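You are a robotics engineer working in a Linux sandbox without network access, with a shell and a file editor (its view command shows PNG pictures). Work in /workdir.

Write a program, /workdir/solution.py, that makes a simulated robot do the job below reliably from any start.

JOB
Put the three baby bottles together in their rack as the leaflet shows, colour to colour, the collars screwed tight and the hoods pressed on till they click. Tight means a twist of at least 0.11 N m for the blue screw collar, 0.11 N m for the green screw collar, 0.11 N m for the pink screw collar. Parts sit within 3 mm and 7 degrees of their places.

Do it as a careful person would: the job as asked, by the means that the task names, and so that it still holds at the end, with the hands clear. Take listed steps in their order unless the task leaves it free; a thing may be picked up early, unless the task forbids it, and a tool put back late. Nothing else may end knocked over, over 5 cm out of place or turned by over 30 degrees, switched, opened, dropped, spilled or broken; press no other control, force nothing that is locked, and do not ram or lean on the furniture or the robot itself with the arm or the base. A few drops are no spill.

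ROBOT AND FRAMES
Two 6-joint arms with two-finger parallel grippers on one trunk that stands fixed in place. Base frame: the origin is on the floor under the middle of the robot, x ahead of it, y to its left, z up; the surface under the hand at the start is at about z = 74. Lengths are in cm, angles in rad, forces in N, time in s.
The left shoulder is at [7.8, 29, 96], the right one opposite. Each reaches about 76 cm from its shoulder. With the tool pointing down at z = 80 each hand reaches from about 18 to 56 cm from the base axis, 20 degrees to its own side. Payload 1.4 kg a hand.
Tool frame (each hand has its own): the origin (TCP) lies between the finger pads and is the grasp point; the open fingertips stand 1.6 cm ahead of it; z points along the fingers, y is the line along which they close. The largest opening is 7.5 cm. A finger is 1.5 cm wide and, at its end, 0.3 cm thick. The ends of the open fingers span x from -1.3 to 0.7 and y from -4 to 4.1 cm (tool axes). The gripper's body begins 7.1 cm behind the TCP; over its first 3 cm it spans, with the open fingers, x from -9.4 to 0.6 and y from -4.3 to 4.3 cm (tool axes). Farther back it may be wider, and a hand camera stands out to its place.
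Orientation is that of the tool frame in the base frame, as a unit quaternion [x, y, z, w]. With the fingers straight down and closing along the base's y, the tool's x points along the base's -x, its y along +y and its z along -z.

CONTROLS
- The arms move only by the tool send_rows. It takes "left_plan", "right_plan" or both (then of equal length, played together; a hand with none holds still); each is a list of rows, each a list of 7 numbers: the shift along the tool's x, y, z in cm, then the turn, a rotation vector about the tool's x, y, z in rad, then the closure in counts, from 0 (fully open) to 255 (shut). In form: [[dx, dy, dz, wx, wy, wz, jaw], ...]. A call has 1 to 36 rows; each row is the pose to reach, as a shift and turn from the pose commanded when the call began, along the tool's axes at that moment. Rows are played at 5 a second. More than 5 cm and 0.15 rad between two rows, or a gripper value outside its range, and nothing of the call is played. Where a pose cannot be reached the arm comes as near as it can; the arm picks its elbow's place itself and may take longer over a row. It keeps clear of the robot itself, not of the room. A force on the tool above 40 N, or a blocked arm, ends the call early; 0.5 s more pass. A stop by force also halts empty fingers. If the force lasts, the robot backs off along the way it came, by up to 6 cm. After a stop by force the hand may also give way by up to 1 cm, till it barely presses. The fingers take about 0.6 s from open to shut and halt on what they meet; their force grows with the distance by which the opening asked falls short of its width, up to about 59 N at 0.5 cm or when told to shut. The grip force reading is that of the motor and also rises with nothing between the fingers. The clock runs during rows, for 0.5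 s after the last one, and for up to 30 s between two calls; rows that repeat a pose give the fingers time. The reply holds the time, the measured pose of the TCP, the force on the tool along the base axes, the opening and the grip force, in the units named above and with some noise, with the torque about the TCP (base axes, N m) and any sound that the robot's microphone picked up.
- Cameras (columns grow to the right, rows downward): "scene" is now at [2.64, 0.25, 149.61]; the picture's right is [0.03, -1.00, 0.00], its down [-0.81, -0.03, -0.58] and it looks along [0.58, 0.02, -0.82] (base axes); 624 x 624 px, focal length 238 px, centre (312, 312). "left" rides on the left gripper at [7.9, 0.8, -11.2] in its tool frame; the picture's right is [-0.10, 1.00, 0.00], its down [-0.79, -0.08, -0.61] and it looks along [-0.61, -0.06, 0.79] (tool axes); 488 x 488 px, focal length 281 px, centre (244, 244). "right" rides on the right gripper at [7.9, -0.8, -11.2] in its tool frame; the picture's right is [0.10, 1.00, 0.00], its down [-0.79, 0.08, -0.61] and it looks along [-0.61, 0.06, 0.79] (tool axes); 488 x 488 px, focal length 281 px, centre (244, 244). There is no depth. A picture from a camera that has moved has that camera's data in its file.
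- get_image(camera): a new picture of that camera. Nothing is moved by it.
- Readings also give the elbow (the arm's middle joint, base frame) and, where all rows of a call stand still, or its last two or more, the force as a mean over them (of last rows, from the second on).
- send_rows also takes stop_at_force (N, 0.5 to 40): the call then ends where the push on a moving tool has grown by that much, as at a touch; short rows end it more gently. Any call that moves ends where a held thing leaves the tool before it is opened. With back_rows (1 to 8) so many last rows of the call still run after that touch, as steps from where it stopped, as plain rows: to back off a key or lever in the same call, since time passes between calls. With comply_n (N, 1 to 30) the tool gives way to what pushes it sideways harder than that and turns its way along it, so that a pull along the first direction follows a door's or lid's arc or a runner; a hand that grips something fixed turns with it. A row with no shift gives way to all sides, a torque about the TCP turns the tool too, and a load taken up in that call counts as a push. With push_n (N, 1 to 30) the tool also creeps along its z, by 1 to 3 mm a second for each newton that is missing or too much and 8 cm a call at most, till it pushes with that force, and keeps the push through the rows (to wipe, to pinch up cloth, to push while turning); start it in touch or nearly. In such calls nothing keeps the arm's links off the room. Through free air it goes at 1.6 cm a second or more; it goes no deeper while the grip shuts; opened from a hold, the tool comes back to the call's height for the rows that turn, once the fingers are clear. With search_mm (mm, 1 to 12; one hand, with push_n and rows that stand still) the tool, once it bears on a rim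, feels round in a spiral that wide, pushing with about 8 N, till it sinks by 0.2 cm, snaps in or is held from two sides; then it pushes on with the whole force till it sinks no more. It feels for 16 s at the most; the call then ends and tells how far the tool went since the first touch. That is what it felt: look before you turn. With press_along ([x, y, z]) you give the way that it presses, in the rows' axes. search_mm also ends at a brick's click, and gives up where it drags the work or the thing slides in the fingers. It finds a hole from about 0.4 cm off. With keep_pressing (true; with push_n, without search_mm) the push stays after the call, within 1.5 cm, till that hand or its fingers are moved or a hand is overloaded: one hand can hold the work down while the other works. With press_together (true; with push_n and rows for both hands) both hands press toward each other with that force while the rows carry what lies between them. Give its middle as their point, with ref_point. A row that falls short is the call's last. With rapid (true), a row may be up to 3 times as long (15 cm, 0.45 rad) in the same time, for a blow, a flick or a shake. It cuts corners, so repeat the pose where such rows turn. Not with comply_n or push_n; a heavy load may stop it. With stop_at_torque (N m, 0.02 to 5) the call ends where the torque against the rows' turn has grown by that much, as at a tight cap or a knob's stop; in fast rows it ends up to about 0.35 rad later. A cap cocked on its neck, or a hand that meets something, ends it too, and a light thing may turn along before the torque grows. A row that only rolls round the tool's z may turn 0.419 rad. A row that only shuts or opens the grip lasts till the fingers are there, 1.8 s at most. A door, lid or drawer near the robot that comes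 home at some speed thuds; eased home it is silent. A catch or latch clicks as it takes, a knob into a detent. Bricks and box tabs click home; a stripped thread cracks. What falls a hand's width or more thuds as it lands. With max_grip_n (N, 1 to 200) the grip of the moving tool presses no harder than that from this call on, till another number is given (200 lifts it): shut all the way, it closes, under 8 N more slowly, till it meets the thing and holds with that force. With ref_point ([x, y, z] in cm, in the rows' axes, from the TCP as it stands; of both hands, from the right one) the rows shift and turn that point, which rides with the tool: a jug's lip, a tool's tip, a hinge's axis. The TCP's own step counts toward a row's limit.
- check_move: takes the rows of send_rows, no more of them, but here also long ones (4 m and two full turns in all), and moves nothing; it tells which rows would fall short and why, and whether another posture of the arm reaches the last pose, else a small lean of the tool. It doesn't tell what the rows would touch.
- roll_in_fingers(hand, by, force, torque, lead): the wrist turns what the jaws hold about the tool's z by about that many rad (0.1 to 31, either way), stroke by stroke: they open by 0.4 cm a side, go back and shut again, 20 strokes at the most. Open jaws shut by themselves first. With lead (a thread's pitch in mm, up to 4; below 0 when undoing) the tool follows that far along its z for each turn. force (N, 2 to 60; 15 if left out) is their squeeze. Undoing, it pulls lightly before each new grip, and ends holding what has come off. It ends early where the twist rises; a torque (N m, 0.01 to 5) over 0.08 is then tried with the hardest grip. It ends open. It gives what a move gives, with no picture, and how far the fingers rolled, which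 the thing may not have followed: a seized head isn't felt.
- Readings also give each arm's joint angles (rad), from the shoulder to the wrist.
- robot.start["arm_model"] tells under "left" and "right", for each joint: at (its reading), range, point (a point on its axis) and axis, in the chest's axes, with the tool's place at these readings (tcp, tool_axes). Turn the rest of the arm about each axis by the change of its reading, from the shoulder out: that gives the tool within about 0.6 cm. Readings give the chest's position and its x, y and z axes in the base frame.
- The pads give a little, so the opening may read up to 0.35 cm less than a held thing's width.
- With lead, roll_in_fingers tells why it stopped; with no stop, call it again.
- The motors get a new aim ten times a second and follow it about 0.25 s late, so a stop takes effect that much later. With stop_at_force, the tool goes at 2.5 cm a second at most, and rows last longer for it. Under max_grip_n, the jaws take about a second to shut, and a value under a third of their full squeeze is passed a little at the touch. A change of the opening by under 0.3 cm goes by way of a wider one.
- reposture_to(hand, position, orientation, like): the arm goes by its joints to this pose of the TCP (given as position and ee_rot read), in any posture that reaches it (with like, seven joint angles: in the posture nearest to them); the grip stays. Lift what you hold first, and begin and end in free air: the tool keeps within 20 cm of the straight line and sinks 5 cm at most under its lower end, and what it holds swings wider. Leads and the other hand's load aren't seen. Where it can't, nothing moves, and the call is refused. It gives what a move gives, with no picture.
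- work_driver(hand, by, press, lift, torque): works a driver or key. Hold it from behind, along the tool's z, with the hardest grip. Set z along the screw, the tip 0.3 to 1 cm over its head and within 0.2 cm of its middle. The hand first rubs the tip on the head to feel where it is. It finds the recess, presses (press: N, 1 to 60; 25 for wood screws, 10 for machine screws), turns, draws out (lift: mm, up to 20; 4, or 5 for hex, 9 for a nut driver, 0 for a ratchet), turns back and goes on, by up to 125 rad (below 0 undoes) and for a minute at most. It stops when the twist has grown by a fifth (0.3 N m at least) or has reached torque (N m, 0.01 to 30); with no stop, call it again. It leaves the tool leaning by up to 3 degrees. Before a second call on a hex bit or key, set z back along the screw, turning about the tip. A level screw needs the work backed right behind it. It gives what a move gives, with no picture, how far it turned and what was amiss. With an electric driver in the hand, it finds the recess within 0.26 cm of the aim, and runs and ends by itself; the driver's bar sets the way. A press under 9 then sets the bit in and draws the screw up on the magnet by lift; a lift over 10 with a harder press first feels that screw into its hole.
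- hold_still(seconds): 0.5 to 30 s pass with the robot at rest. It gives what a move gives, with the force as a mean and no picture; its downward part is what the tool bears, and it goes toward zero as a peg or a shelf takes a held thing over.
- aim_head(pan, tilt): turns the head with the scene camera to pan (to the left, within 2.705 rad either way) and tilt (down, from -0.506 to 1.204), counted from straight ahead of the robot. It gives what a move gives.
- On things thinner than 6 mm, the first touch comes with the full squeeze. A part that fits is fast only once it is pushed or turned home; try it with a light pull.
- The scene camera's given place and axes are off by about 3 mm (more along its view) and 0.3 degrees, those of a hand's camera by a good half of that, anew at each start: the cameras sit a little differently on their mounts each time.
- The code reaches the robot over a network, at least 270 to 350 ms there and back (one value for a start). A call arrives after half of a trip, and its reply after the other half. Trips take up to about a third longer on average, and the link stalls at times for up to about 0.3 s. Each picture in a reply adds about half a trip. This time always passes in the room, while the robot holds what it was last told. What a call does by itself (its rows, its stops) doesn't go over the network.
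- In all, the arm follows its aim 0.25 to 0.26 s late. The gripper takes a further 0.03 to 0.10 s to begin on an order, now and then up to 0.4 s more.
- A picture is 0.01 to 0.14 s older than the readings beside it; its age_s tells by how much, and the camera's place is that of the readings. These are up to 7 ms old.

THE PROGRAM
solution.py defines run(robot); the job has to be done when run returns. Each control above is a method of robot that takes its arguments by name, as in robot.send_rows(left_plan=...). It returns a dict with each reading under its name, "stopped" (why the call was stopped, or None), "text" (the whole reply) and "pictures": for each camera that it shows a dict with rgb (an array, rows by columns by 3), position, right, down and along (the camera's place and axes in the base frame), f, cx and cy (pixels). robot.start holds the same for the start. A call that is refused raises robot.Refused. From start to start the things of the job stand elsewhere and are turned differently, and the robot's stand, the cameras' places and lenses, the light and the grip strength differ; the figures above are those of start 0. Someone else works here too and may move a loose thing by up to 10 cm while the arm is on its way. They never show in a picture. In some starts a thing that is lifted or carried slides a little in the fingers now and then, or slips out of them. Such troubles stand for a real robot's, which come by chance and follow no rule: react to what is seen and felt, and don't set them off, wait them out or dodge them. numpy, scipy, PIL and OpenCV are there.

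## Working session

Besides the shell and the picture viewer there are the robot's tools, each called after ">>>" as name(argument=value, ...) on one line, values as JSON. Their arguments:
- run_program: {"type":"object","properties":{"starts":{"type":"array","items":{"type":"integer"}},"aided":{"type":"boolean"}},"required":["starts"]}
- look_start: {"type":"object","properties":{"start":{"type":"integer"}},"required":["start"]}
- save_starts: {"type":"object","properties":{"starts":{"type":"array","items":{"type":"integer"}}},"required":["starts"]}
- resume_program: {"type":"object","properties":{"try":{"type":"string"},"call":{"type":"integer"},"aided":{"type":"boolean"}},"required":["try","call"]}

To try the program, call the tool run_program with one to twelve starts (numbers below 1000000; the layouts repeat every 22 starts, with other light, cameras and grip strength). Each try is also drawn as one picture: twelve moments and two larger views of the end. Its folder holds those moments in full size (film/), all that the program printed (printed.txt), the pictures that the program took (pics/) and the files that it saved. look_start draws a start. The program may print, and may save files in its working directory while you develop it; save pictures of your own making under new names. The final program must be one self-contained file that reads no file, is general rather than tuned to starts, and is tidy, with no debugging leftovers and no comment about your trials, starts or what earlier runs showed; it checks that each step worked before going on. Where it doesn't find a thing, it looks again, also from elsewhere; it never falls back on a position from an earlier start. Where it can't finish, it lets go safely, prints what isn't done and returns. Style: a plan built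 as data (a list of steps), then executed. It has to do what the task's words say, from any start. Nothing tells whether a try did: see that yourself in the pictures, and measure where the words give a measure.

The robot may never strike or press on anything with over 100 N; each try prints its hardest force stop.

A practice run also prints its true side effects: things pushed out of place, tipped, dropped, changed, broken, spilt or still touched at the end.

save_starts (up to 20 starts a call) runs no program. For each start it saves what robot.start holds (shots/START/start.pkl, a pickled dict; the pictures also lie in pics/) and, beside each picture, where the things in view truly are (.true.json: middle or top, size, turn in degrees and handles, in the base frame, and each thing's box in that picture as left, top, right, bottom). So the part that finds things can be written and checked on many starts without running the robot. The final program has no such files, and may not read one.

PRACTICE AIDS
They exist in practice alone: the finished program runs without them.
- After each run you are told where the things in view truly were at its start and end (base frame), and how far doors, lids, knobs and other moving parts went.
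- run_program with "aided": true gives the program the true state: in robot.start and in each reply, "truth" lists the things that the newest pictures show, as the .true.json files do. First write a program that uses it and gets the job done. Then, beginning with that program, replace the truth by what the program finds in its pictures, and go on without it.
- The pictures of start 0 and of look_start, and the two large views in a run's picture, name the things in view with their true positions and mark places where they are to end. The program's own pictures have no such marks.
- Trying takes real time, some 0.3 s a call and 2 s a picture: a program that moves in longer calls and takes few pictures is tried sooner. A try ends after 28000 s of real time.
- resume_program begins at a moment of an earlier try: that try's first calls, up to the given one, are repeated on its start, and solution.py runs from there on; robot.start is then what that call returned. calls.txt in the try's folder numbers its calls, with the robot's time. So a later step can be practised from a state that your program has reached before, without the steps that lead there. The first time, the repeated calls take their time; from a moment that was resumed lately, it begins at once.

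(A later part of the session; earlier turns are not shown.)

```bash
cd /workdir && cat src/80_job.py src/90_run.py
```

```text
# ---------------------------------------------------------------------------
# The skills: finding, picking, putting, screwing and pressing, each with its check.
# ---------------------------------------------------------------------------

PARTS = Counter([(kind, colour if kind in ("bottle", "collar", "hood") else None)
                 for kind in ("collar", "hood", "insert", "bottle", "teat", "tube") for colour in COLOURS])

# What each part rests on, and how high above the foot of that.
SEATS = {"tube": ("bottle", 2.0), "insert": ("tube", 8.07), "teat": ("tube", 7.97), "collar": ("bottle", 9.3), "hood": ("collar", 1.95)}
THREAD_DEPTH = 0.65

# Rounds of pictures by either hand: a point (from the rack, toward the hand's own side), distance, lean and side.
ROUNDS = [
    [(-7, 10, 40, 0, 0), (-18, 24, 34, -10, 0), (-8, 42, 40, 0, 0), (20, 40, 40, 10, 0), (8, 22, 38, 20, 0), (0, 10, 42, 50, 25)],
    [(-16, 12, 30, 0, 0), (-14, 44, 30, 0, -30), (12, 48, 30, 20, -30), (22, 34, 30, 40, 30), (10, 8, 30, 35, 0)],
]
CLOSE_LOOKS = [(34, 5, 0), (30, 30, 35), (30, 30, -35)]

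# The rim that a part has to pass: its height over the seat, the leeway there, and the height below which the part is in.
Rim = namedtuple("Rim", "height leeway passed")
RIMS = {"bottle": Rim(2.0, 0.3, 1.62), "tube": Rim(2.2, 0.5, 2.7), "insert": Rim(0.85, 0.16, 0.45),
        "teat": Rim(1.8, 0.2, 0.45), "collar": Rim(1.8, 0.25, 0.35), "hood": Rim(0.7, 0.2, 0.42)}
DIPS, WRIGGLE_PRESS = 8, 2

# How far from a shoulder the squat parts can be gripped, and how they are dragged from farther away.
FARTHEST = {"collar": 69.0, "hood": 69.5}
FINGERTIP = np.array([0, 0, 1.6])
DRAG, DRAG_PRESS, NEAREST_DRAG = 6.0, 3, 50

# Spreads of a pose (cm and rad) after what may have happened to it.
SURVEYED = np.array([0.45, 0.45, 0.12, 0.07, 0.07, 0.07])
NUDGED = np.array([0.25, 0.25, 0.05, 0.04, 0.04, 0.05])
LET_GO = np.array([0.14, 0.14, 0.2, 0.015, 0.015, 0.001])
COCKED = np.array([0.3, 0.3, 0.5, 0.2, 0.2, 0.001])
SEATED = np.array([0.1, 0.1, 0.02, 0.004, 0.004, 0.001])
PINCHED = np.array([0.12, 0.1, 0.12, 0.035, 0.025, 0.035])
CARRIED = np.array([0.02, 0.015, 0.02, 0.005, 0.005, 0.005])
SLID = np.array([0.4, 0.1, 0.4, 0.06, 0.17, 0.06])

GRIPS = {"bottle": 40, "tube": 22, "insert": 35, "teat": 35, "collar": 40, "hood": 35}
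SCREW_GRIP, SCREW_PRESS, TIGHT_TWIST = 45, 16, 0.25
HOOD_PRESSES = (8, 14, 20, 26)


def change(a, b, height):
    """How far the point at this height on the axis lies apart in two poses, and how far the axes are turned."""
    return norm(pos(a @ shift(0, 0, height)) - pos(b @ shift(0, 0, height))), angle_between(a[:3, 2], b[:3, 2])


class Job:
    def __init__(self, robot):
        self.robot, self.world = robot, World(robot)
        self.stacks = {colour: {} for colour in COLOURS}
        self.last_seen = None

    # Finding.

    def survey(self):
        world = self.world
        for arm in world.arms:
            world.park(arm)
        for pan, tilt in ((0, 1.0), (0.25, 0.85), (-0.25, 0.85)):
            self.robot.aim_head(pan=pan, tilt=tilt)
            if world.furnish(world.view()):
                return self.search()
        raise Trouble("the rack is not to be seen")

    def loose(self):
        return [thing for thing in self.world.things if thing.kind in SHAPES and not thing.seated and not thing.holder]

    def missing(self):
        return PARTS - Counter((thing.kind, thing.colour) for thing in self.world.things)

    def search(self):
        """Look for the parts that are missing or turn out to have moved: first where one was last seen, then all over the table."""
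        world, rack, views = self.world, pos(self.world.rack.local), []
        tours = [[(arm, rack + [x, y * arm.side, 0], far, lean, turn * arm.side) for arm in world.arms for x, y, far, lean, turn in looks]
                 for looks in ROUNDS]
        if self.last_seen is not None:
            spot = self.last_seen * [1, 1, 0] + TABLE * UP
            tours.insert(0, [(world.nearer_arm(spot), spot, *look) for look in CLOSE_LOOKS])
        self.last_seen = None
        for tour in tours:
            expected, found = Counter(), Counter()
            with world.wary(height=SHAPES["bottle"].height):
                scene = world.view()
                for arm, *look in tour:
                    world.park(arm.partner)
                    if fit := world.peer(arm, *look):
                        views = views[-15:] + [fit.view]
                        expected.update(fit.count)
                        found.update({thing: count * fit.support[thing] for thing, count in fit.count.items()})
            for thing in self.loose():
                if expected[thing] > 25 and found[thing] < 0.4 * expected[thing]:
                    world.things.remove(thing)
            finder = Finder([scene] + views, world.furniture, world.things, world.spots(0.6))
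            for (kind, colour), count in self.missing().items():
                for thing in finder.find(kind, colour, count, 0.36 if tour is tours[-1] else 0.42):
                    world.add(thing, world.leeway(thing, SURVEYED))
            if not self.missing():
                return

    def forget(self, thing, trouble):
        self.last_seen = thing.middle()
        if thing.holder:
            thing.holder.held = None
        self.world.things.remove(thing)
        raise Trouble(f"the {thing} {trouble}")

    def finder_round(self, thing, views, radius):
        steps = np.arange(-radius, radius + 0.1, 0.5)
        return Finder(views, self.world.furniture, [other for other in self.world.things if other is not thing and not other.holder],
                      thing.middle() + grid(steps, steps, [0]))

    def relocate(self, thing, pose):
        thing.local = pose
        self.world.estimate.reset(thing, thing.scatter(self.world.leeway(thing, NUDGED)))

    def inspect(self, thing):
        """From one side, a part that lies may look like one that stands on its head: make it out from three."""
        world, arm = self.world, self.world.nearer_arm(thing.middle())
        world.park(arm.partner)
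        thing.inspections += 1
        if views := [fit.view for turn in (-45, 0, 45) if (fit := world.peer(arm, thing.middle(), 21, 35, turn))]:
            for match in self.finder_round(thing, views, 2.5).find(thing.kind, thing.colour, 1, 0.42):
                self.relocate(thing, match.local)

    def seek(self, thing, view, radius, least):
        """Move a thing to a clearly better match within radius, if there is one. Returns the score where it then lies."""
        finder = self.finder_round(thing, [view], radius)
        for match in finder.find(thing.kind, thing.colour, 1, max(least, finder.score(thing, [view]) + 0.02 + 0.05 * thing.inspections)):
            apart, turned = change(thing.local, match.local, thing.shape.height / 2)
            if apart > 0.8 or (turned < rad(150) and (apart > 0.4 or turned > rad(10))):
                self.relocate(thing, match.local)
            finder.known.remove(match)
        return finder.score(thing, [view])

    def confirm(self, arm, thing):
        """Look at a loose part from close by: do it and its neighbours lie as expected?"""
        world = self.world
        before = {other: other.local for other in self.loose()}
        fit = world.look(arm, thing, world.leeway(thing, NUDGED), either_way=thing.inspections < 2)
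        if fit.support[thing] < 0.85 and self.seek(thing, fit.view, 2, 0.36) < 0.33 and self.seek(thing, fit.view, 13, 0.45) < 0.33:
            self.forget(thing, "is not where it was")
        for other in before:
            if other is not thing and fit.count[other] > 20 and fit.support[other] < 0.35:
                self.seek(other, fit.view, 13, 0.5)
        apart, turned = change(before[thing], thing.local, thing.shape.height / 2)
        if turned > rad(35):
            self.inspect(thing)
        return apart < 1 and turned < rad(10) and all(norm(pos(pose) - pos(other.local)) < 2 for other, pose in before.items())

    # Taking a part to its seat.

    def seat_of(self, kind, colour):
        if kind == "bottle":
            return shift(pos(self.world.rack.local @ shift(0, (1 - COLOURS.index(colour)) * RING_PITCH, PLATE.height)))
        under, height = SEATS[kind]
        stack = self.stacks[colour]
        top = [part for part in stack.values() if part.kind != kind][-1]
        return shift(*(stack[under].middle() + top.middle())[:2] / 2, stack[under].local[2, 3] + height)

    def sits(self, thing, colour, above=0.4):
        """Whether a part stands on its seat, or at most so far above it."""
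        miss = thing.point(thing.shape.ball[0]) - pos(self.seat_of(thing.kind, colour)) - thing.shape.ball[0] * UP
        return norm(miss[:2]) < 0.7 and -0.8 < miss[2] < above and angle_between(thing.pose()[:3, 2], UP) < rad(8 + 2 * above)

    def planner(self, thing, colour):
        return Planner(self.world, thing, self.seat_of(thing.kind, colour), list(self.stacks[colour].values()))

    def part_for(self, kind, colour):
        """The part that goes to this seat; like parts are shared out so that their ways are easy."""
        def candidates():
            return [thing for thing in self.world.things if thing.kind == kind and thing.colour in (None, colour) and not thing.seated]

        if not candidates() or self.last_seen is not None:
            self.search()
        things = candidates()
        if not things:
            raise Trouble(f"no {kind} was found for the {colour} bottle")
        if len(things) == 1:
            return things[0]
        seats = [colour] + [other for other in COLOURS if other != colour and kind not in self.stacks[other] and SEATS[kind][0] in self.stacks[other]]
        costs = [[min(self.planner(thing, seat).cheapest()[0], 15) for thing in things] for seat in seats[:len(things)]]
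        return things[linear_sum_assignment(np.multiply(costs, [[1.1]] + [[1]] * (len(costs) - 1)))[1][0]]

    def seat(self, kind, colour):
        thing = self.part_for(kind, colour)
        if not thing.holder and abs(angle_between(thing.pose()[:3, 2], UP) - rad(STANCES[kind][0][0])) > rad(30):
            self.inspect(thing)
        for _ in range(14):
            far = 0 if thing.holder else norm((thing.middle() - self.world.nearer_arm(thing.middle()).base)[:2])
            leg = far < FARTHEST.get(kind, np.inf) and self.planner(thing, colour).first_leg()
            if not leg and far < NEAREST_DRAG:
                raise Trouble(f"no grip takes the {thing} to its seat")
            if not leg:
                self.draw_near(thing)
            elif not thing.holder:
                self.pick(thing, leg)
            elif not leg.final:
                self.set_down(thing, leg)
            elif self.set_in(thing, leg, colour):
                self.stacks[colour][kind] = thing
                return
        raise Trouble(f"the {thing} does not get to its seat")

    def put_aside(self, thing):
        for _ in range(6):
            leg = Planner(self.world, thing).first_leg()
            if not leg:
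                break
            if not thing.holder:
                self.pick(thing, leg)
            elif self.set_down(thing, leg):
                return
        raise Trouble(f"the {thing} does not get to a free spot")

    def secure(self, kind, colour):
        """Move the parts that could roll over the table's edge farther in, before anything stirs them."""
        for thing in [thing for thing in self.loose() if thing.kind == kind]:
            ball = inv(self.world.rack.local) @ thing.pose() @ shift(0, 0, thing.shape.ball[0])
            if ball[0, 3] < FRONT_EDGE + 2.5 and abs(ball[2, 2]) < 0.8:
                with self.world.wary(berth=0.25):
                    self.put_aside(thing)

    def draw_near(self, thing):
        """Drag a part toward the robot with shut fingertips that bear on the far side of its top."""
        world, arm = self.world, self.world.nearer_arm(thing.middle())
        out = unit((thing.middle() - arm.base) * [1, 1, 0])

        def goal(choice, back=0, height=0):
            share, lean, spin, roll = choice.T
            points = apply(thing.pose(), np.vstack([thing.shape.rims, thing.shape.skin]))
            crown = points[points[:, 2] > points[:, 2].max() - 0.7]
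            top = np.r_[(crown.min(0) + crown.max(0))[:2] / 2, crown[:, 2].max() + 0.3 + height]
            return (shift(top + np.multiply.outer(share * ((crown - top) @ out).max() - back, out)) @ rot(2, np.arctan2(out[1], out[0]) + spin)
                    @ rot(1, np.pi - lean) @ rot(2, roll) @ shift(-FINGERTIP))

        def choose(rolls):
            choices = grid(np.linspace(0.2, 1.15, 15), rad(np.arange(35, 82, 3)), rad(np.arange(-8, 9, 4)), rolls)
            q, margin = arm.solve(np.array([goal(choices), goal(choices, DRAG), goal(choices, 0, 2.5), goal(choices, 1, 3.5)]))
            able = margin.min(0) > 0.03
            if not able.any():
                raise Trouble(f"the {thing} is out of reach")
            return choices[able][(hindrance(world, arm, q[:, able], 0, [thing]) + choices[able, :2] @ [-4.5, 3]).argmin()]

        choice = choose(rad([-90, 90]))
        world.park(arm.partner)
        world.travel(arm, goal(choice, 1, 3.5), 0)
        if not self.confirm(arm, thing):
            return
        choice = choose(choice[3:])
        arm.follow(arm.straight(goal(choice, 0, 1.5)))
        arm.settle(goal(choice, 0, 1.5), 0.25, 0.6, 2)
        world.look(arm, thing, world.leeway(thing, 0.2 * NUDGED))
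        arm.dip(FINGERTIP, [1.5, 2.0])
        arm.sweep(arm.solve(np.array([goal(choice, back) for back in np.linspace(0, DRAG, 13)]))[0], DRAG_PRESS)
        arm.relax()
        arm.withdraw(4 * UP)
        thing.local = shift(-0.7 * DRAG * out) @ thing.local
        world.look(arm, thing, world.leeway(thing, np.r_[2, 2, NUDGED[2:]]))
        self.confirm(arm, thing)

    def spread_for(self, arm, tools, width, ignore):
        """An opening that leaves the fingers room both to the part and to its neighbours."""
        q = arm.solve(np.array(tools)[:, None])[0]
        return min(np.minimum(OPEN, opening(width) + np.array([0, 0.35, 0.7])),
                   key=lambda spread: hindrance(self.world, arm, q, spread, ignore)[0] + 2 * crowding((spread - width) / 2))

    def pick(self, thing, leg):
        world, arm = self.world, leg.arm

        def goal(back=np.inf):
            tool = thing.pose() @ leg.grip
            way = approach(tool, apply(thing.pose(), thing.shape.rims))
            return shift(way * min(1, back / norm(way))) @ tool

        world.park(arm.partner)
        world.travel(arm, goal(), self.spread_for(arm, [goal(0), goal(1.5), goal(3)], leg.width, [thing]))
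        if not self.confirm(arm, thing):
            return
        arm.follow(arm.straight(goal(1.2)))
        before = thing.local
        if world.look(arm, thing, world.leeway(thing, 0.2 * NUDGED)).support[thing] < 0.3 or change(before, thing.local, leg.grip[2, 3])[0] > 0.8:
            return arm.withdraw(pos(goal()) - pos(arm.tool()))
        arm.follow(arm.straight(goal(0), 0.5), free=False)
        arm.settle(goal(0), 0.15, 0.12, 2, free=False)
        arm.close(GRIPS[thing.kind])
        if not leg.width - 0.42 < arm.width < leg.width + 0.5:
            arm.open(opening(max(leg.width, arm.width)))
            arm.withdraw(pos(goal()) - pos(arm.tool()))
            self.forget(thing, "was missed by the fingers")
        world.attach(arm, thing, PINCHED)
        arm.doubt = leg.doubt
        arm.withdraw(LIFT * UP)
        self.check_hold(arm, fresh=True)

    def check_hold(self, arm, before=None, fresh=False):
        """See that the part is still between the fingers, and how it sits there; whether that is as before."""
        thing = arm.held
        before = thing.local if before is None else before
        for _ in range(2):
            support = self.world.look(arm, thing, CARRIED, (SLID, 2.5 * SLID), either_way=fresh).support[thing]
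            if arm.width < max(0.3, 0.45 * arm.gripped):
                self.forget(thing, "slipped out of the fingers")
            if support > 0.4:
                apart, turned = change(before, thing.local, thing.shape.height / 2)
                return apart < 0.5 and turned < rad(7)
        raise Trouble(f"the {thing} cannot be made out in the fingers")

    def release(self, arm, pose, spread):
        """Let go of a part that will come to rest at pose, and lift the hand clear of it."""
        thing = arm.held
        arm.open(self.spread_for(arm, [arm.tool()], arm.width + 0.1, [other for other in self.world.things if other.seated and
                                                                      norm((other.middle() - thing.middle())[:2]) < 2]))
        self.world.detach(arm, pose, spread)
        arm.withdraw((apply(pose, thing.shape.rims)[:, 2].max() + 3.2 - arm.tool()[2, 3]) * UP)

    def set_down(self, thing, leg):
        world, arm = self.world, leg.arm
        world.travel(arm, shift(LIFT * UP) @ leg.target @ inv(thing.local))
        if self.check_hold(arm):
            arm.follow(arm.straight(shift(leg.fall * UP) @ leg.target @ inv(thing.local), 0.7), free=False)
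            self.release(arm, leg.rest, world.leeway(Thing(thing.kind, leg.rest), NUDGED))
        return not thing.holder

    def set_in(self, thing, leg, colour):
        """Lower a part into its seat and let go; whether it then sits there."""
        world, arm, planned = self.world, leg.arm, thing.local
        first, *others = STATIONS[thing.kind]

        def goal(back, height):
            return over_seat(self.seat_of(thing.kind, colour) @ leg.target @ inv(thing.local), back, height)

        world.travel(arm, goal(*first))
        arm.work = thing
        for station in others:
            if not self.check_hold(arm, planned):
                return False
            arm.follow(arm.straight(goal(*station), 1.5))
        if not self.enter(thing, leg, colour, goal):
            arm.withdraw(first[1] * UP)
            if self.check_hold(arm, planned):
                raise Trouble(f"the {thing} does not go into its seat")
            return False
        self.release(arm, self.seat_of(thing.kind, colour), LET_GO)
        return self.check_seat(arm, thing, colour)

    def check_seat(self, arm, thing, colour):
        """See that a part has stayed in its seat, in case of doubt from two more sides."""
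        world, seat = self.world, self.seat_of(thing.kind, colour)
        for turn in (None, 30, -30):
            if turn:
                thing.local = seat
                world.estimate.reset(thing, thing.scatter(LET_GO))
                world.peer(arm, thing.middle(), 20, 45, turn)
            fit = world.look(arm, thing, 0 * LET_GO, (COCKED, 2 * COCKED))
            support, aslant = fit.support[thing], turn or angle_between(fit.view.eye - thing.middle(), UP) > rad(30)
            if thing.clicked or (aslant and support > 0.3 and self.sits(thing, colour)):
                self.fasten(thing, seat[2, 3])
                return True
        if support <= 0.3:
            self.forget(thing, "did not stay in its seat")
        return False

    def enter(self, thing, leg, colour, goal):
        """Dip a part where the opening is likeliest, wriggle it while that gets it deeper, and begin anew after a miss; whether it went in."""
        arm, rim, hover, planned = leg.arm, RIMS[thing.kind], STATIONS[thing.kind][-1][1], thing.local
        sight = unit(arm.tool()[:2, :3] @ [-0.61, 0, 0.79])
        spots = grid(*[np.linspace(-1, 1, 35)] * 2)
        odds = (1 + (spots @ sight / 0.4) ** 2 + (spots @ (sight[::-1] * [1, -1]) / 0.2) ** 2) ** -3
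        takes = np.exp(-(norm(spots - spots[:, None]) / rim.leeway) ** 2)

        def offset():
            return thing.point(0) - pos(self.seat_of(thing.kind, colour))

        self.check_hold(arm)
        for _ in range(DIPS):
            aim, (way, turn) = np.r_[spots[(takes @ odds).argmax()], 0], arm.arc(pos(thing.local))
            for _ in range(2):
                before = offset()
                arm.settle(shift(aim + way * (hover - rim.height)) @ goal(0, rim.height), 0.45 * rim.leeway, 0.35, 5, pos(thing.local), way)
                if norm(offset() - before) < 0.6:
                    break
                self.check_hold(arm)
            tried, lowest = offset() - way * (offset()[2] - rim.height), max(leg.fall, rim.height - 0.8) - 0.2
            arm.dip(pos(thing.local), offset()[2] - np.linspace(rim.height + 0.15, lowest, 3 if rim.height - lowest > 0.7 else 2))
            height = np.inf
            while True:
                steady = self.check_hold(arm, planned)
                if thing.clicked or self.sits(thing, colour, max(rim.passed, leg.fall + 0.25)):
                    if steady and offset()[2] > leg.fall + 0.4:
                        arm.follow(arm.straight(shift(tried * [1, 1, 0]) @ goal(0, leg.fall + 0.1), 0.5), free=False)
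                    return True
                if not steady:
                    return False
                if offset()[2] > height - 0.25 or norm(offset()[:2]) > 0.8:
                    break
                height = offset()[2]
                arm.wriggle(shift(aim if height > rim.height - 0.3 else 0 * aim) @ goal(0, max(height - 1.2, leg.fall)), WRIGGLE_PRESS)
            odds *= 1 - 0.8 * takes[norm(spots - tried[:2]).argmin()]
            arm.follow(arm.q + np.outer([0.6, 1], turn) * (hover - offset()[2]), rest=0)
        return False

    def fasten(self, thing, height):
        thing.local, thing.seated = shift(*thing.point(thing.shape.ball[0])[:2], height), True
        self.world.estimate.reset(thing, thing.scatter(SEATED))

    # Working on a seated part.

    def stance_at(self, colour, kind, grips, width, spans):
        """The easiest of these grips on a seated part, with an arm and a run of spins that turns clockwise."""
        world, stack, choices = self.world, self.stacks[colour], []
        for arm in world.arms:
            for grip in grips:
                q, costs = effort(arm, shift(pos(stack[kind].local) + np.outer([0, 5], UP))[:, None] @ rot(2, SPINS) @ grip)
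                costs += hindrance(world, arm, q, width, list(stack.values()))
                for span in spans:
                    runs = np.arange(len(SPINS))[:, None] - np.arange(span)
                    worth = costs[runs].max(1) + costs[runs].mean(1) + 100 / span
                    choices.append((worth.min(), arm, grip, runs[worth.argmin()] * SPINS[1]))
        cost, arm, grip, spins = min(choices, key=lambda choice: choice[0])
        if np.isinf(cost):
            raise Trouble(f"no hand gets at the {colour} {kind}")
        world.park(arm.partner)
        return arm, grip, spins

    def screw(self, kind, colour):
        """Turn the collar stroke by stroke, pressing so that the bottle stays put, till it is down and twice resists."""
        world, collar, spread = self.world, self.stacks[colour][kind], 6.8
        arm, grip, spins = self.stance_at(colour, kind, pinch_pose(1.45, 0.7, rad(np.arange(0, 49, 8))), spread, (10, 13, 16, 19, 22))

        def goal(spin, height=0):
            return shift(pos(collar.local) + height * UP) @ rot(2, spin) @ grip

        world.travel(arm, goal(spins[0], 5), spread)
        world.look(arm)
        arm.follow(arm.straight(goal(spins[0])))
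        firm, home = 0, self.seat_of(kind, colour)[2, 3] - THREAD_DEPTH
        for _ in range(int(2 * np.pi * 4.5 / (spins[0] - spins[-1]))):
            if firm >= 2:
                arm.follow(arm.straight(goal(spins[0], 5)))
                world.look(arm, collar, [0.03, 0.03, 0.3, 0.005, 0.005, 0])
                if collar.local[2, 3] < home + 0.05 + 0.1 * min(firm, 5):
                    self.fasten(collar, home)
                    return arm.withdraw(2 * UP)
                arm.follow(arm.straight(goal(spins[0])))
            world.look(arm, collar, [0.03, 0.03, 0.15, 0.005, 0.005, 0])
            arm.settle(goal(spins[0]), 0.15, 0.25, 2)
            arm.close(SCREW_GRIP)
            if abs(arm.width - 2 * collar.shape.radius) > 0.6:
                raise Trouble(f"the fingers missed the {collar}")
            arm.sweep(arm.solve(goal(spins))[0], SCREW_PRESS)
            firm = firm + 1 if arm.torque[2] > TIGHT_TWIST else 0
            arm.relax()
            arm.open(spread)
            arm.follow(arm.solve(goal(spins[::-1]))[0])
        raise Trouble(f"the {collar} does not come tight")

    def press(self, kind, colour):
        """Push on the top of the hood with shut fingertips, harder and harder, till it clicks."""
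        world, hood = self.world, self.stacks[colour][kind]
        if hood.clicked:
            return
        grips = pinch_pose(hood.shape.height, 1.6, rad(np.arange(0, 49, 8))) @ shift(-0.5, 0, 0)
        arm, grip, (spin,) = self.stance_at(colour, kind, grips, 0, (1,))

        def goal(height):
            return shift(pos(hood.local) + height * UP) @ rot(2, spin) @ grip

        world.travel(arm, goal(4), 0)
        arm.work = hood
        world.look(arm)
        arm.follow(arm.straight(goal(1.3)))
        arm.settle(goal(1.3), 0.15, 0.3, 2)
        arm.follow(arm.straight(goal(0), 0.4), free=False)
        q, last = arm.solve(goal(-0.2))[0], 0
        for force in HOOD_PRESSES:
            if not hood.clicked:
                arm.follow([q] * 4, np.outer(np.linspace(last, force, 5)[1:], arm.load(q, -UP)), free=False)
                last = force
        arm.withdraw(4 * UP)
        if not hood.clicked:
            raise Trouble(f"the {hood} does not click home")

    def let_go(self, arm):
        """Lower a part by feel onto a free patch of the table, and open the fingers there."""
        world, spots = self.world, self.world.spots(3, margin=-4)
        out = spots - arm.base
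        (q,), costs = effort(arm, shift(spots + 3 * UP)[None] @ rot(2, np.arctan2(out[:, 1], out[:, 0])) @ rot(1, np.pi - 0.3))
        low = q[(costs - 2 * world.clearances(arm, q, OPEN)[:, 1:].min(1, initial=FAR)).argmin()]
        world.park(arm.partner)
        world.travel(arm, low - 0.3 * SHOULDER)
        arm.dip(np.zeros(3), np.arange(1, arm.tool()[2, 3] - TABLE - 2.2, 0.8))
        arm.open(OPEN)
        self.last_seen = pos(arm.tool())
        world.things.remove(arm.held)
        arm.held = None
        arm.withdraw(10 * UP)

    def free_hands(self):
        """After trouble: set down what is still held, open the fingers and lift the hands off the work."""
        for arm in self.world.arms:
            if arm.held:
                with suppress(Trouble):
                    arm.close(GRIPS[arm.held.kind])
                    self.check_hold(arm)
                    self.put_aside(arm.held)
            if arm.held:
                self.let_go(arm)
            elif arm.tool()[2, 3] < TABLE + 20:
                if arm.jaw == 255:
                    arm.open(opening(arm.width))
                arm.withdraw(5 * UP)

    def finish(self):
        for arm in self.world.arms:
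            self.world.park(arm)
# ---------------------------------------------------------------------------
# The plan, in the leaflet's order, and its execution.
# ---------------------------------------------------------------------------

Step = namedtuple("Step", "skill kind colour")
LAYERS = [("seat", "bottle"), ("seat", "tube"), ("seat", "insert"), ("seat", "teat"),
          ("seat", "collar"), ("screw", "collar"), ("seat", "hood"), ("press", "hood")]
PLAN = [Step("secure", "tube", None)] + [Step(skill, kind, colour) for skill, kind in LAYERS for colour in COLOURS]
ATTEMPTS = 6


def attempt(job, skill, *arguments):
    """Carry out one skill; returns what went wrong, or None."""
    try:
        getattr(job, skill)(*arguments)
    except (Trouble, job.robot.Refused) as trouble:
        return trouble


def execute(job, plan):
    """Work through the plan; a step that fails twice is put off till the end of its layer. Returns the steps not done."""
    waiting, failures, undone = list(plan), Counter(), []
    while waiting:
        step = waiting.pop(0)
        if any(other.colour == step.colour for other in undone):
            undone.append(step)
        elif trouble := attempt(job, *step):
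            print(f"{step.skill} {step.kind} ({step.colour}): {trouble}")
            failures[step] += 1
            if attempt(job, "free_hands"):
                attempt(job, "free_hands")
            if failures[step] == ATTEMPTS:
                undone.append(step)
            else:
                waiting.insert(0 if failures[step] % 2 else sum(other[:2] == step[:2] for other in waiting), step)
    return undone


def run(robot):
    job = Job(robot)
    trouble = attempt(job, "survey")
    if trouble:
        print(f"survey: {trouble}")
    undone = execute(job, PLAN) if job.world.furniture else PLAN
    attempt(job, "finish")
    for step in undone:
        print(f"not done: {step.skill} {step.kind} ({step.colour})")
```

```bash
cd /workdir && cat src/50_arm.py src/60_world.py
```

```text
# ---------------------------------------------------------------------------
# An arm: where its tool truly is, and how to move it in spite of its friction.
# ---------------------------------------------------------------------------

ERROR_SPREAD = np.r_[rad([0.7, 4, 5, 5, 1.0, 3.5]), [0.2] * 15, [0.15] * 3, [rad(0.5)] * 3]
STIFFNESS = np.array([72, 72, 72, 17.5, 9, 9.0])
STICK_SLIP = np.array([0.002, 0.004, 0.006, 0.003, 0.0025, 0.003])
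SUBSETS = grid(*[(0, 1)] * 6)
SHOULDER = np.eye(6)[1]
OPEN = 7.5

# A joint trails its motor's reading by the play of its gear and by a share of the lead that the command has.
PLAY = np.array([0.00215, 0, 0, 0, 0, 0])
GIVE = np.array([0.05, 0.058, 0.02, 0.03, 0.08, 0.07])


class Arm:
    def __init__(self, robot, name, side):
        self.robot, self.name, self.side, self.partner = robot, name, side, None
        self.base = np.array([6.0, 30.0 * side, 96.0])
        self.error = np.zeros(len(ERROR_SPREAD))
        self.mount = Mount()
        self.held = self.work = None
        self.gripped = self.doubt = self.jaw = 0.0
        self.reading = self.command = self.play = np.zeros(6)
        self.extra_lead, self.lessons = np.zeros((2, 2, 6))
        self.read(robot.start, lost=True)
        self.seen_at = self.q
        self.camera = inv(forward(self.base, self.reading)) @ camera_pose(robot.start["pictures"][name])
        self.spheres = np.vstack([HAND_SPHERES, [8.4, 0.8 * side, -11.9, 1.75]])
        self.extremes = np.vstack([grid([0.6, -0.65], [-0.35, 0.35], [1.58], [0]), grid([-9], [-3.6, 3.6], [-6.4], [1.1]), self.spheres[-1]])

    def read(self, reply, lost=False):
        """Take in a reply; lost means that the robot has put the measured pose in place of its command."""
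        angles = np.delete(reply[self.name + "_joint angles"], 2)
        q = (angles - [0, 0, 0, 0, np.pi / 2, 0]) * [-self.side, 1, 1, 1, -self.side, -self.side]
        J = jacobian(self.base, q)[:3]
        q += J.T @ np.linalg.solve(J @ J.T + 400 * np.eye(3), reply[self.name + "_position"] - pos(forward(self.base, q)))
        self.play, self.reading = np.clip(self.play + q - self.reading, -PLAY, PLAY), q
        if lost:
            self.command, self.adrift = q, True
        self.q = q - self.play - GIVE * (self.command - q)
        self.width = reply[self.name + "_grip_width"]
        self.force = np.array(reply[self.name + "_wrist_force"])
        self.torque = np.array(reply[self.name + "_wrist_torque"])
        if self.work and ("snap" in reply["text"] or "click" in reply["text"]):
            self.work.clicked = True

    # The tool's true pose follows from offsets of the joints, a smooth field and a local rest.

    def error_prior(self):
        """The offsets of the joints mostly turn the tool: in the usual posture they shift it little."""
        cov = np.diag(ERROR_SPREAD ** 2)
        link = np.pad(jacobian(self.base, np.array([0, 0.3, 1.75, 1.05, 0, 0]))[:3], ((0, 0), (0, len(cov) - 6)))
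        return cov - cov @ link.T @ np.linalg.solve(link @ cov @ link.T + 0.4 ** 2 * np.eye(3), link @ cov)

    def field(self, q):
        M = np.zeros(q.shape[:-1] + (6, len(ERROR_SPREAD) - 6))
        terms = [1 + 0 * q[..., 0], q[..., 0] + 0.3 * self.side, 2 * (q[..., 1:4].sum(-1) - 2.6), q[..., 4], q[..., 2] - 1.4]
        M[..., :3, :-6] = np.concatenate([axes(rot(2, q[..., 0])) * term[..., None, None] for term in terms], -1)
        M[..., -6:] = np.eye(6)
        return M

    def error_map(self, q):
        return np.concatenate([jacobian(self.base, q + self.error[:6]), self.field(q)], -1)

    def nudge(self, d):
        self.error = self.error + d

    def age(self, estimate):
        """The local rest holds only near the posture where it was seen."""
        moved = difference(forward(self.base, self.seen_at), forward(self.base, self.q))
        keep = np.ones(len(self.error))
        keep[-6:] = np.exp(-(0.3 + norm(moved[:3]) + 20 * norm(moved[3:])) / 25)
        self.error = self.error * keep
        estimate.loosen(self, ERROR_SPREAD * np.sqrt(1 - keep ** 2), keep)
        self.seen_at = self.q

    def tool(self, q=None):
        q = self.q if q is None else q
        return displaced(forward(self.base, q + self.error[:6]), self.field(q) @ self.error[6:])

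    def solve(self, T):
        """The joint angles at which the tool truly is at T, and their margin."""
        q, margin = backward(self.base, T)
        for _ in range(2):
            q, margin = backward(self.base, displaced(T, -self.field(q) @ self.error[6:]))
            q = q - self.error[:6]
        return q, np.minimum(margin, slack(q))

    def links(self, q):
        """Spheres along the upper arm, the forearm and the wrist."""
        joints = skeleton(self.base, q + self.error[:6])
        spots = [(0, 0.6, 4.5), (0, 0.8, 4.5), (0, 1, 6.5), (1, 0.2, 6.5), (1, 0.4, 5.5), (1, 0.6, 5), (1, 0.8, 4.5), (1, 1, 5), (2, 0.6, 4.5), (2, 1, 4)]
        return np.stack([joints[..., k, :] * (1 - t) + joints[..., k + 1, :] * t for k, t, _ in spots], -2), np.array([r for *_, r in spots])

    def send(self, commands, jaws=None, **options):
        """Play commanded joint angles."""
        jaws = [self.jaw] * len(commands) if jaws is None else jaws
        rows, last = [], self.command
        for q, jaw in zip(np.clip(commands, JOINT_LOW + [0, 0, 0.3, 0, 0, 0], JOINT_HIGH), jaws):
            step = difference(forward(self.base, last), forward(self.base, q))
            pieces = int(max(norm(step[:3]) / 4.6, norm(step[3:]) / 0.14)) + 1
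            rows += [(last + (q - last) * k / pieces, jaw) for k in range(1, pieces + 1)]
            last = q
        for start in range(0, len(rows), 36):
            joints, jaws = zip(*rows[start:start + 36])
            steps = inv(forward(self.base, self.command)) @ forward(self.base, np.array(joints))
            plan = np.c_[pos(steps), turn_vector(axes(steps)), jaws].tolist()
            reply = self.robot.send_rows(**{self.name + "_plan": plan}, **options)
            self.command, self.jaw = joints[-1], jaws[-1]
            stopped = reply["stopped"] or ("short by" in reply["text"] and "out of reach")
            self.read(reply, lost=bool(stopped))
            if stopped:
                self.partner.read(reply, lost=True)
                raise Trouble(f"the {self.name} arm was stopped: {stopped}")

    def anchor(self):
        """Where the robot's command is known only roughly, set it anew."""
        if self.adrift:
            pose, self.command, self.adrift = forward(self.base, self.reading), self.reading, False
            self.read(self.robot.reposture_to(hand=self.name, position=pos(pose).tolist(), orientation=Rotation.from_matrix(axes(pose)).as_quat().tolist()))

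    def lead(self, q, heading):
        """How far ahead of each joint its command has to be for it to slide that way (0: to stay put)."""
        reach = norm(skeleton(0, q)[:, :2])
        friction = np.array([5.9, max(14, 0.66 * reach[2]), 16.5, 12.5 + 0.7 * abs(reach[3] - reach[2]), 11.5 + 6 * abs(q[4]), 13.8])
        sag = np.array([0, -2.5, -4, 0.5, 0, 0])
        back, ahead = self.extra_lead
        return (sag + heading * friction) * (1 + GIVE) / 1000 + heading * PLAY + (back * (1 - heading) + ahead * (1 + heading)) / 2

    def load(self, q, force):
        """How far beyond q the command has to lie for the TCP to push with this force."""
        return np.asarray(force) @ jacobian(self.base, q + self.error[:6])[..., :3, :] * (1 + GIVE) / STIFFNESS / 100

    def follow(self, path, load=0.0, jaws=None, rest=1, free=True):
        """Move the joints along path; from a short, free move, learn what lead they turned out to need."""
        before, last, heading, commands = self.q, self.q, np.zeros(6), []
        far = abs(path[-1] - before).max() > 0.25
        if far:
            self.extra_lead, self.lessons = 0.6 * self.extra_lead, 0 * self.lessons
        for q in path:
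            moving = abs(q - last) > 0.0008
            heading, last = np.where(moving, np.sign(q - last), heading), np.where(moving, q, last)
            commands.append(q + self.lead(q, heading))
        commands = list(np.array(commands) + load)
        self.send(commands + commands[-1:] * rest, None if jaws is None else list(jaws) + list(jaws[-1:]) * rest)
        if free and not far:
            driven, stuck = np.array([heading < 0, heading > 0]), abs(self.q - before) < 0.3 * abs(path[-1] - before)
            gain = np.where(stuck, 0.65, np.maximum(1 / (1.5 + self.lessons), 0.3))
            self.extra_lead = np.clip(self.extra_lead + driven * gain * np.clip(path[-1] - self.q, -0.012, 0.012), -0.02, 0.02)
            self.lessons = self.lessons + driven

    def joint_path(self, waypoints):
        """Rows through joint waypoints, easing in and out."""
        waypoints = np.vstack([self.q, waypoints])
        dense = np.vstack([np.linspace(a, b, 12, endpoint=False) for a, b in zip(waypoints[:-1], waypoints[1:])] + [waypoints[-1:]])
        poses = forward(self.base, dense)
        steps = difference(poses[:-1], poses[1:])
        length = np.r_[0, np.cumsum(np.maximum(norm(steps[:, :3]) / 4.2, norm(steps[:, 3:]) / 0.125) + 1e-6)]
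        pace = np.ones(int(length[-1]) + 2)
        pace[[0, -1]] = 0.5
        marks = np.cumsum(pace) / pace.sum() * length[-1]
        return np.stack([np.interp(marks, length, column) for column in dense.T], 1)

    def straight(self, goal, step=1.0):
        """Joint angles along the straight way from the tool's pose to goal, slowing down at the end."""
        start = self.tool()
        d = difference(start, goal)
        pace = np.r_[np.ones(int(max(norm(d[:3]) / step, norm(d[3:]) / 0.1)) + 1), 0.55, 0.2]
        path, margin = self.solve(displaced(start, d * (np.cumsum(pace) / pace.sum())[:, None]))
        if margin.min() < 0:
            raise Trouble("the way is out of reach")
        return path

    def withdraw(self, way):
        """Shift the tool by way, or by as much of that as is within reach."""
        path, margin = self.solve(shift(np.linspace(0, 1, 3 + int(norm(way) / 1.2))[1:, None] * way) @ self.tool())
        path = path[np.cumprod(margin > 0.02) > 0]
        if len(path):
            self.follow(path)

    def settle(self, goal, tolerance, height, tries, point=(0, 0, 0), way=UP, free=True):
        """Creep up on goal with as few joints as will bring a point of the tool there; a miss along way counts as height."""
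        weights = np.diag(1 / np.array([tolerance, tolerance, height, rad(2), rad(2), rad(5)]))
        weights[:2, 2] = -way[:2] / way[2] / tolerance
        for _ in range(tries):
            here = self.tool() @ shift(point)
            miss = weights @ difference(here, goal @ shift(point))
            if norm(miss) < 1:
                break
            J = weights @ difference(here, self.tool(self.q + 1e-4 * np.eye(6)) @ shift(point)).T / 1e-4
            parts = J * SUBSETS[:, None]
            moves = np.linalg.solve(np.swapaxes(parts, 1, 2) @ parts + 300 * np.eye(6), (miss @ parts)[..., None])[..., 0]
            cost = norm(miss - moves @ J.T) ** 2 + SUBSETS @ ((J * STICK_SLIP) ** 2).sum(0)
            cost[slack(self.q + moves) < 0.02] = np.inf
            if not SUBSETS[cost.argmin()].any():
                break
            self.follow(self.q + moves[cost.argmin()] * np.array([[0.6], [1]]), rest=0, free=free)

    def arc(self, point):
        """How a point of the tool shifts as the shoulder alone turns, and that turn, for each cm that the point rises."""
        way = np.diff(pos(self.tool(self.q + np.outer([0, 1e-4], SHOULDER)) @ shift(point)), axis=0)[0]
        return way / way[2], 1e-4 / way[2] * SHOULDER

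    def dip(self, point, depths):
        """Lower a point of the tool through these depths by the shoulder alone, till it bears on something."""
        start, turn = self.q[1], self.arc(point)[1][1]
        for k, depth in enumerate(depths):
            before = self.q[1]
            self.follow(self.q + np.outer([0.6, 1], SHOULDER) * (start - depth * turn - before), rest=0, free=False)
            if k and (before - self.q[1]) / turn < 0.4 * (depth - depths[k - 1]):
                break

    def sweep(self, path, force):
        """Bear down with this force, and go on doing so along path."""
        load = self.load(path, -force * UP)
        self.send(self.q + np.outer([0.25, 0.5, 0.75, 1], load[0]))
        self.follow(path, load, free=False)

    def relax(self):
        """Take the strain out of the joints."""
        self.send(self.q + np.outer([0.6, 0.3, 0], self.command - self.q))

    def wriggle(self, goal, force):
        """Bear down toward goal with this force to spare, going round in small circles."""
        start, turns = self.tool(), np.linspace(0, 2, 13)[1:]
        moves = np.outer(np.minimum(turns, 1), difference(start, goal))
        moves[:, :2] += 0.25 * np.minimum(1, 2.5 - 2.5 * abs(turns - 1))[:, None] * rot(2, 2 * np.pi * turns)[:, :2, 0]
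        path = self.solve(displaced(start, moves))[0]
        self.follow(np.vstack([path, path[-1] + 0.002 * SHOULDER]), self.load(self.q, -force * UP), free=False)

    def jaw_for(self, width):
        return float(np.clip(255 * (1 - (width - 0.05) / OPEN), 0, 255))

    def close(self, force):
        """Shut the fingers on whatever lies between them; a part that shifts under them may halt the first go."""
        for _ in range(2):
            with suppress(Trouble):
                return self.send([self.command] * 2, [255] * 2, max_grip_n=force)

    def open(self, width):
        """Open the fingers where the hand stands; the robot then takes the measured pose for its command."""
        self.send([self.reading])
        self.command, self.adrift = self.reading, True
        self.send([self.command] * 2, [self.jaw_for(width)] * 2)
# ---------------------------------------------------------------------------
# The world: the things, the room round them and ways that keep clear of both.
# ---------------------------------------------------------------------------

PLATFORM = Thing("platform", shift(3.5, 0, 60), pieces=[Piece(Slab(25, 88, 30))])
ON_TABLE = np.array([1, 1, 0.02, 0.003, 0.003, 0.02])
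FRONT_EDGE, FAR = -22.3, 4.0


class World:
    def __init__(self, robot):
        self.robot = robot
        self.estimate = Estimate()
        self.arms = [Arm(robot, "left", 1), Arm(robot, "right", -1)]
        self.arms[0].partner, self.arms[1].partner = self.arms[::-1]
        self.head = Mount()
        self.things, self.furniture, self.room, self.walls = [], [], [PLATFORM], []
        self.floor, self.berth = TABLE, 0
        self.random = np.random.default_rng(0)
        self.estimate.reset(self.head, np.r_[0.3, 0.3, 0.4, rad([0.3] * 3)])
        for arm in self.arms:
            self.estimate.reset(arm, arm.error_prior())
            self.estimate.reset(arm.mount, np.r_[0.14, 0.14, 0.28, rad([0.17] * 3)])

    def add(self, thing, spread):
        self.things.append(thing)
        self.estimate.reset(thing, thing.scatter(spread))
        return thing

    def leeway(self, thing, spread):
        """The spread as it goes for a loose part: on the level, its height and its tilt are known."""
        return spread * ([1, 1, 0.2, 0.1, 0.1, 1] if on_the_level(thing.shape, thing.local, self.furniture) else 1)

    def furnish(self, view):
        """Find the rack, the two boards and the leaflet, and fence off the side wall; whether the rack was seen."""
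        rings = [Piece(RING, (0, (1 - k) * RING_PITCH, 0), colour) for k, colour in enumerate(COLOURS)]
        rack = Thing("rack", shift(48, 0, TABLE), pieces=[Piece(PLATE)] + rings)
        if find_flat(view, rack, 26) < 0.2:
            return False
        self.rack = self.add(rack, 0.3 * ON_TABLE)
        self.furniture = [rack]
        for side in (1, -1):
            posts = [Piece(POST, (k * POST_PITCH, 0, 0)) for k in (-1, 0, 1) if side > 0]
            board = Thing("board", rack.local @ shift(0, 30 * side, 0), pieces=[Piece(BOARD, body="board")] + posts)
            if find_flat(view, board, 10) > 0.2:
                self.furniture.append(self.add(board, 0.3 * ON_TABLE))
        fit = Fit(view, self.things, self.estimate)
        fit.refine((2, 2))
        fit.commit()
        self.walls = [(np.array([0, -1.0, 0]), -rack.local[1, 3] - 63)]
        self.leaflet = Thing("leaflet", rack.local @ shift(19.5, 0, 0.2) @ rot(1, rad(-61)) @ shift(15, 0, 0), pieces=[Piece(LEAFLET)])
        find_flat(view, self.leaflet, 18, 0.35)
        self.room.append(self.leaflet)
        return True

    def nearer_arm(self, point):
        return min(self.arms, key=lambda arm: norm(point - arm.base))

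    def spots(self, step, margin=0):
        """Points all over the table round the furniture, but for those behind the leaflet."""
        spots = apply(self.rack.local, grid(np.arange(FRONT_EDGE - 1.6 * margin, 35 + margin, step), np.arange(-62 - 4 * margin, 62 + 3 * margin, step), [0]))
        behind = apply(inv(self.leaflet.local), spots)
        return spots[(behind[:, 0] < -LEAFLET.half[0] - 0.5) | (abs(behind[:, 1]) > LEAFLET.half[1] + 1)]

    def view(self, arm=None):
        name = arm.name if arm else "scene"
        if arm:
            arm.age(self.estimate)
        return View(self.robot.get_image(camera=name)["pictures"][name], arm.mount if arm else self.head, arm)

    def align(self, view, doubted):
        """Fit a hand's picture; the doubted thing and others whose places are vague are searched for on their own."""
        fit = Fit(view, self.things, self.estimate)
        vague = [thing for thing in fit.things if thing is doubted or (thing.kind in SHAPES and len(fit.outlines[thing][0]) > 12 and
                 np.trace(self.estimate.of(thing)[:3, :3]) * view.scale(thing.middle()) ** 2 > 25)]
        if np.trace(self.estimate.of(view.mount)) > 0.05:
            fit.find_mount()
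        fit.find_hand()
        fit.refine((4, 3), leave_out=vague)
        for thing in vague:
            fit.find_thing(thing)
        fit.refine((3, 3))
        fit.trace()
        fit.refine((2, 2), least=0.3)
        return fit

    def second_guess(self, fit, doubted, item, cov, merit, flip=np.eye(4)):
        """Fit the picture again with item freer by cov, or the doubted thing flipped, and keep that fit if it is clearly better."""
        found, before = fit.total, self.estimate.cov.copy()
        fit.nudge(-found)
        if doubted:
            doubted.local = doubted.local @ flip
        self.estimate.loosen(item, cov)
        wider = self.align(fit.view, doubted)
        if merit(wider) > merit(fit) + 0.12:
            return wider
        wider.nudge(-wider.total)
        if doubted:
            doubted.local = doubted.local @ inv(flip)
        self.estimate.cov = before
        fit.nudge(found)
        return fit

    def look(self, arm, thing=None, spread=None, wider=(), either_way=False):
        """Correct the estimate by a picture. A thing may have moved by spread; if it matches poorly, by a wider one, or it is upside down."""
        def match(fit):
            return fit.support[thing]

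        if thing:
            self.estimate.loosen(thing, thing.scatter(spread))
        fit = self.align(self.view(arm), thing)
        if fit.quality() < 0.7:
            cov = 0.5 * arm.error_prior() + np.diag(np.r_[np.zeros(21), [0.4] * 3, [0.02] * 3] ** 2)
            fit = self.second_guess(fit, thing, arm, cov, Fit.quality)
        if either_way and match(fit) < 0.8 and abs(unit(thing.middle() - fit.view.eye) @ thing.pose()[:3, 2]) < np.cos(rad(25)):
            fit = self.second_guess(fit, thing, thing, thing.scatter(spread), match, shift(0, 0, thing.shape.height) @ rot(0, np.pi))
        for spread, enough in zip(wider, (0.78, 0.5)):
            if match(fit) < enough:
                fit = self.second_guess(fit, thing, thing, thing.scatter(spread), match)
        fit.commit()
        return fit

    @contextmanager
    def wary(self, height=0, berth=0):
        """For a while, the hands keep this high above the table, and this much farther from everything."""
        for arm in self.arms:
            self.park(arm)
        self.floor, self.berth = TABLE + height, berth
        try:
            yield
        finally:
            self.floor, self.berth = TABLE, 0

    def clearances(self, arm, q, width, held=None, ignore=()):
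        """Gaps (cm) at the postures q: a column for the floor and one for each obstacle near; held are points in the tool's frame."""
        fingers = finger_points(FINGER_POINTS, width)
        hand = np.vstack([fingers, arm.spheres[:, :3]] + ([] if held is None else [held]))
        centres, sizes = arm.links(q)
        points = np.concatenate([apply(arm.tool(q), hand), centres], 1)
        radii = np.r_[np.zeros(len(fingers)), arm.spheres[:, 3], np.zeros(len(hand) - len(fingers) - len(arm.spheres)), sizes] + self.berth
        gaps = [(points[..., 2] - self.floor - radii).min(1)]
        gaps += [(points @ normal - offset - radii * np.where(radii > 4, 1.5, 1)).min(1) for normal, offset in self.walls]
        low, high = points.min((0, 1)), points.max((0, 1))
        for thing in self.things + self.room:
            if thing.holder or thing in ignore:
                continue
            gap = np.full(len(q), FAR)
            for piece in thing.pieces:
                shape, pose = piece.shape, thing.pose() @ piece.offset
                middle = apply(pose, shape.middle[None])[0]
                box = (abs(axes(pose)) @ shape.half if isinstance(shape, Slab) else shape.reach) + FAR
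                if (middle + box + 6.5 > low).all() and (middle - box - 6.5 < high).all():
                    which, point = np.nonzero(abs(points[..., 2] - middle[2]) - radii < np.max(box * UP))
                    near = (abs(points[which, point] - middle) - radii[point, None] < box).all(1)
                    which, point = which[near], point[near]
                    column = gaps[0] if thing in self.furniture and piece is thing.pieces[0] else gap
                    np.minimum.at(column, which, shape.distance(apply(inv(pose), points[which, point])) - radii[point])
            if gap.min() < FAR:
                gaps.append(gap)
        return np.minimum(np.stack(gaps, 1), FAR)

    def apart(self, arm, q):
        """The gap between an arm at the postures q and the other arm."""
        def bulk(arm, q):
            centres, sizes = arm.links(q)
            hand = apply(forward(arm.base, q), np.array([[0, 0, -1], [-4.4, 0, -7], [-4.4, 0, -14], [7, 0, -12]]))
            return np.concatenate([centres, hand], -2), np.r_[sizes, 5, 7, 4, 3.5]

        (mine, r), (theirs, s) = bulk(arm, q), bulk(arm.partner, arm.partner.q)
        return (norm(mine[:, :, None] - theirs) - r[:, None] - s).min((1, 2))

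    def route(self, arm, goal, width):
        """Joint waypoints to goal that keep the arm and what it holds clear of everything."""
        held = apply(arm.held.local, arm.held.shape.skin) if arm.held else None
        ends = self.clearances(arm, np.array([arm.q, goal]), width, held).min(1)

        def shortfall(way):
            way = np.vstack([arm.q, way])
            counts = [int(abs((b - a) * [60, 50, 45, 25, 20, 12]).sum() / 2.5) + 2 for a, b in zip(way[:-1], way[1:])]
            q = np.vstack([np.linspace(a, b, n) for a, b, n in zip(way[:-1], way[1:], counts)])
            tcp = pos(forward(arm.base, q))
            needed = np.minimum(2.5, np.minimum(ends[0] + 0.2 * norm(tcp - tcp[0]), ends[1] + 0.2 * norm(tcp - tcp[-1])) - 0.25)
            gaps = np.minimum(self.clearances(arm, q, width, held).min(1), self.apart(arm, q) - 1)
            return max((needed - gaps).max(), 0)

        def raised(q, height):
            lifted, margin = arm.solve(shift(0, 0, height) @ arm.tool(q))
            return lifted if margin > 0.05 else q - height / 55 * np.array([0, 1, 0, 0, 0, 0])

        ways = [[goal]]
        for a, b in sorted(grid([0, 4, 8, 13, 19], [0, 4, 8, 13, 19]).tolist(), key=sum)[1:]:
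            ways.append([raised(arm.q, a)] * (a > 0) + [raised(goal, b)] * (b > 0) + [goal])
        for _ in range(40):
            a, b = raised(arm.q, self.random.uniform(3, 15)), raised(goal, self.random.uniform(3, 15))
            via = (a + b) / 2 + self.random.normal(size=6) * [0.15, 0.3, 0.3, 0.3, 0.3, 0.5] - [0, 0.25, 0, 0, 0, 0]
            ways.append([a, np.clip(via, JOINT_LOW + [0, 0.1, 0.6, 0.1, 0.1, 0.1], JOINT_HIGH - 0.1), b, goal])
        tried = []
        for way in ways:
            tried.append(shortfall(way))
            if tried[-1] == 0:
                return way
        if min(tried) > 0.7:
            raise Trouble("no free way was found")
        return ways[int(np.argmin(tried))]

    def travel(self, arm, goal, width=None):
        """Go to a posture (or a pose of the tool) by a free way, the fingers opening to width meanwhile."""
        if goal.ndim == 2:
            goal, margin = arm.solve(goal)
            if margin < 0:
                raise Trouble("the place is out of reach")
        arm.anchor()
        path = arm.joint_path(self.route(arm, goal, max(arm.width, width or 0)))
        jaws = None if width is None else [arm.jaw] * (len(path) // 3) + [arm.jaw_for(width)] * (len(path) - len(path) // 3)
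        arm.follow(path, jaws=jaws)

    def park(self, arm):
        posture = np.array([0.1 * arm.side, -0.45, 1.55, 1.35, 0, 0])
        if abs(arm.q - posture).max() > 0.1:
            self.travel(arm, posture)

    def peer(self, arm, target, far, lean, turn):
        """Look at a point from about this distance, lean and side (degrees); None if no free posture does that."""
        choices = grid(np.arange(-20, 71, 5), np.arange(-60, 61, 15), far * np.array([0.85, 1, 1.15]))
        out, camera = target - arm.base, np.array([7.9, 0.8 * arm.side, -11.2])
        tools = (shift(target) @ rot(2, np.arctan2(out[1], out[0]) + rad(choices[:, 1])) @ rot(1, np.pi - rad(choices[:, 0]))
                 @ shift(-camera - choices[:, 2:] * unit(np.array([-0.3, -0.03 * arm.side, 0.95]))))
        q, margin = arm.solve(tools)
        order = np.argsort(abs(choices - [lean, turn, far]) @ [1, 0.7, 115 / far])
        for k in order[(margin[order] > 0.1) & (tools[order, 2, 3] > TABLE + 10)]:
            if self.clearances(arm, q[k:k + 1], OPEN).min() > 3.5 and self.apart(arm, q[k:k + 1])[0] > 3:
                with suppress(Trouble):
                    self.travel(arm, q[k], OPEN)
                return self.look(arm)

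    def attach(self, arm, thing, spread):
        """A part goes with the fingers, which have pushed it to their middle."""
        local = inv(arm.tool()) @ thing.local
        thing.local = shift(0, local[1, 2] * (pos(local) @ local[:3, 2]) - local[1, 3], 0) @ local
        thing.holder, thing.inspections, arm.held, arm.gripped = arm, 0, thing, arm.width
        self.estimate.reset(thing, thing.scatter(spread))

    def detach(self, arm, pose, spread):
        thing = arm.held
        thing.local, thing.holder, arm.held = pose, None, None
        self.estimate.reset(thing, thing.scatter(spread))
```

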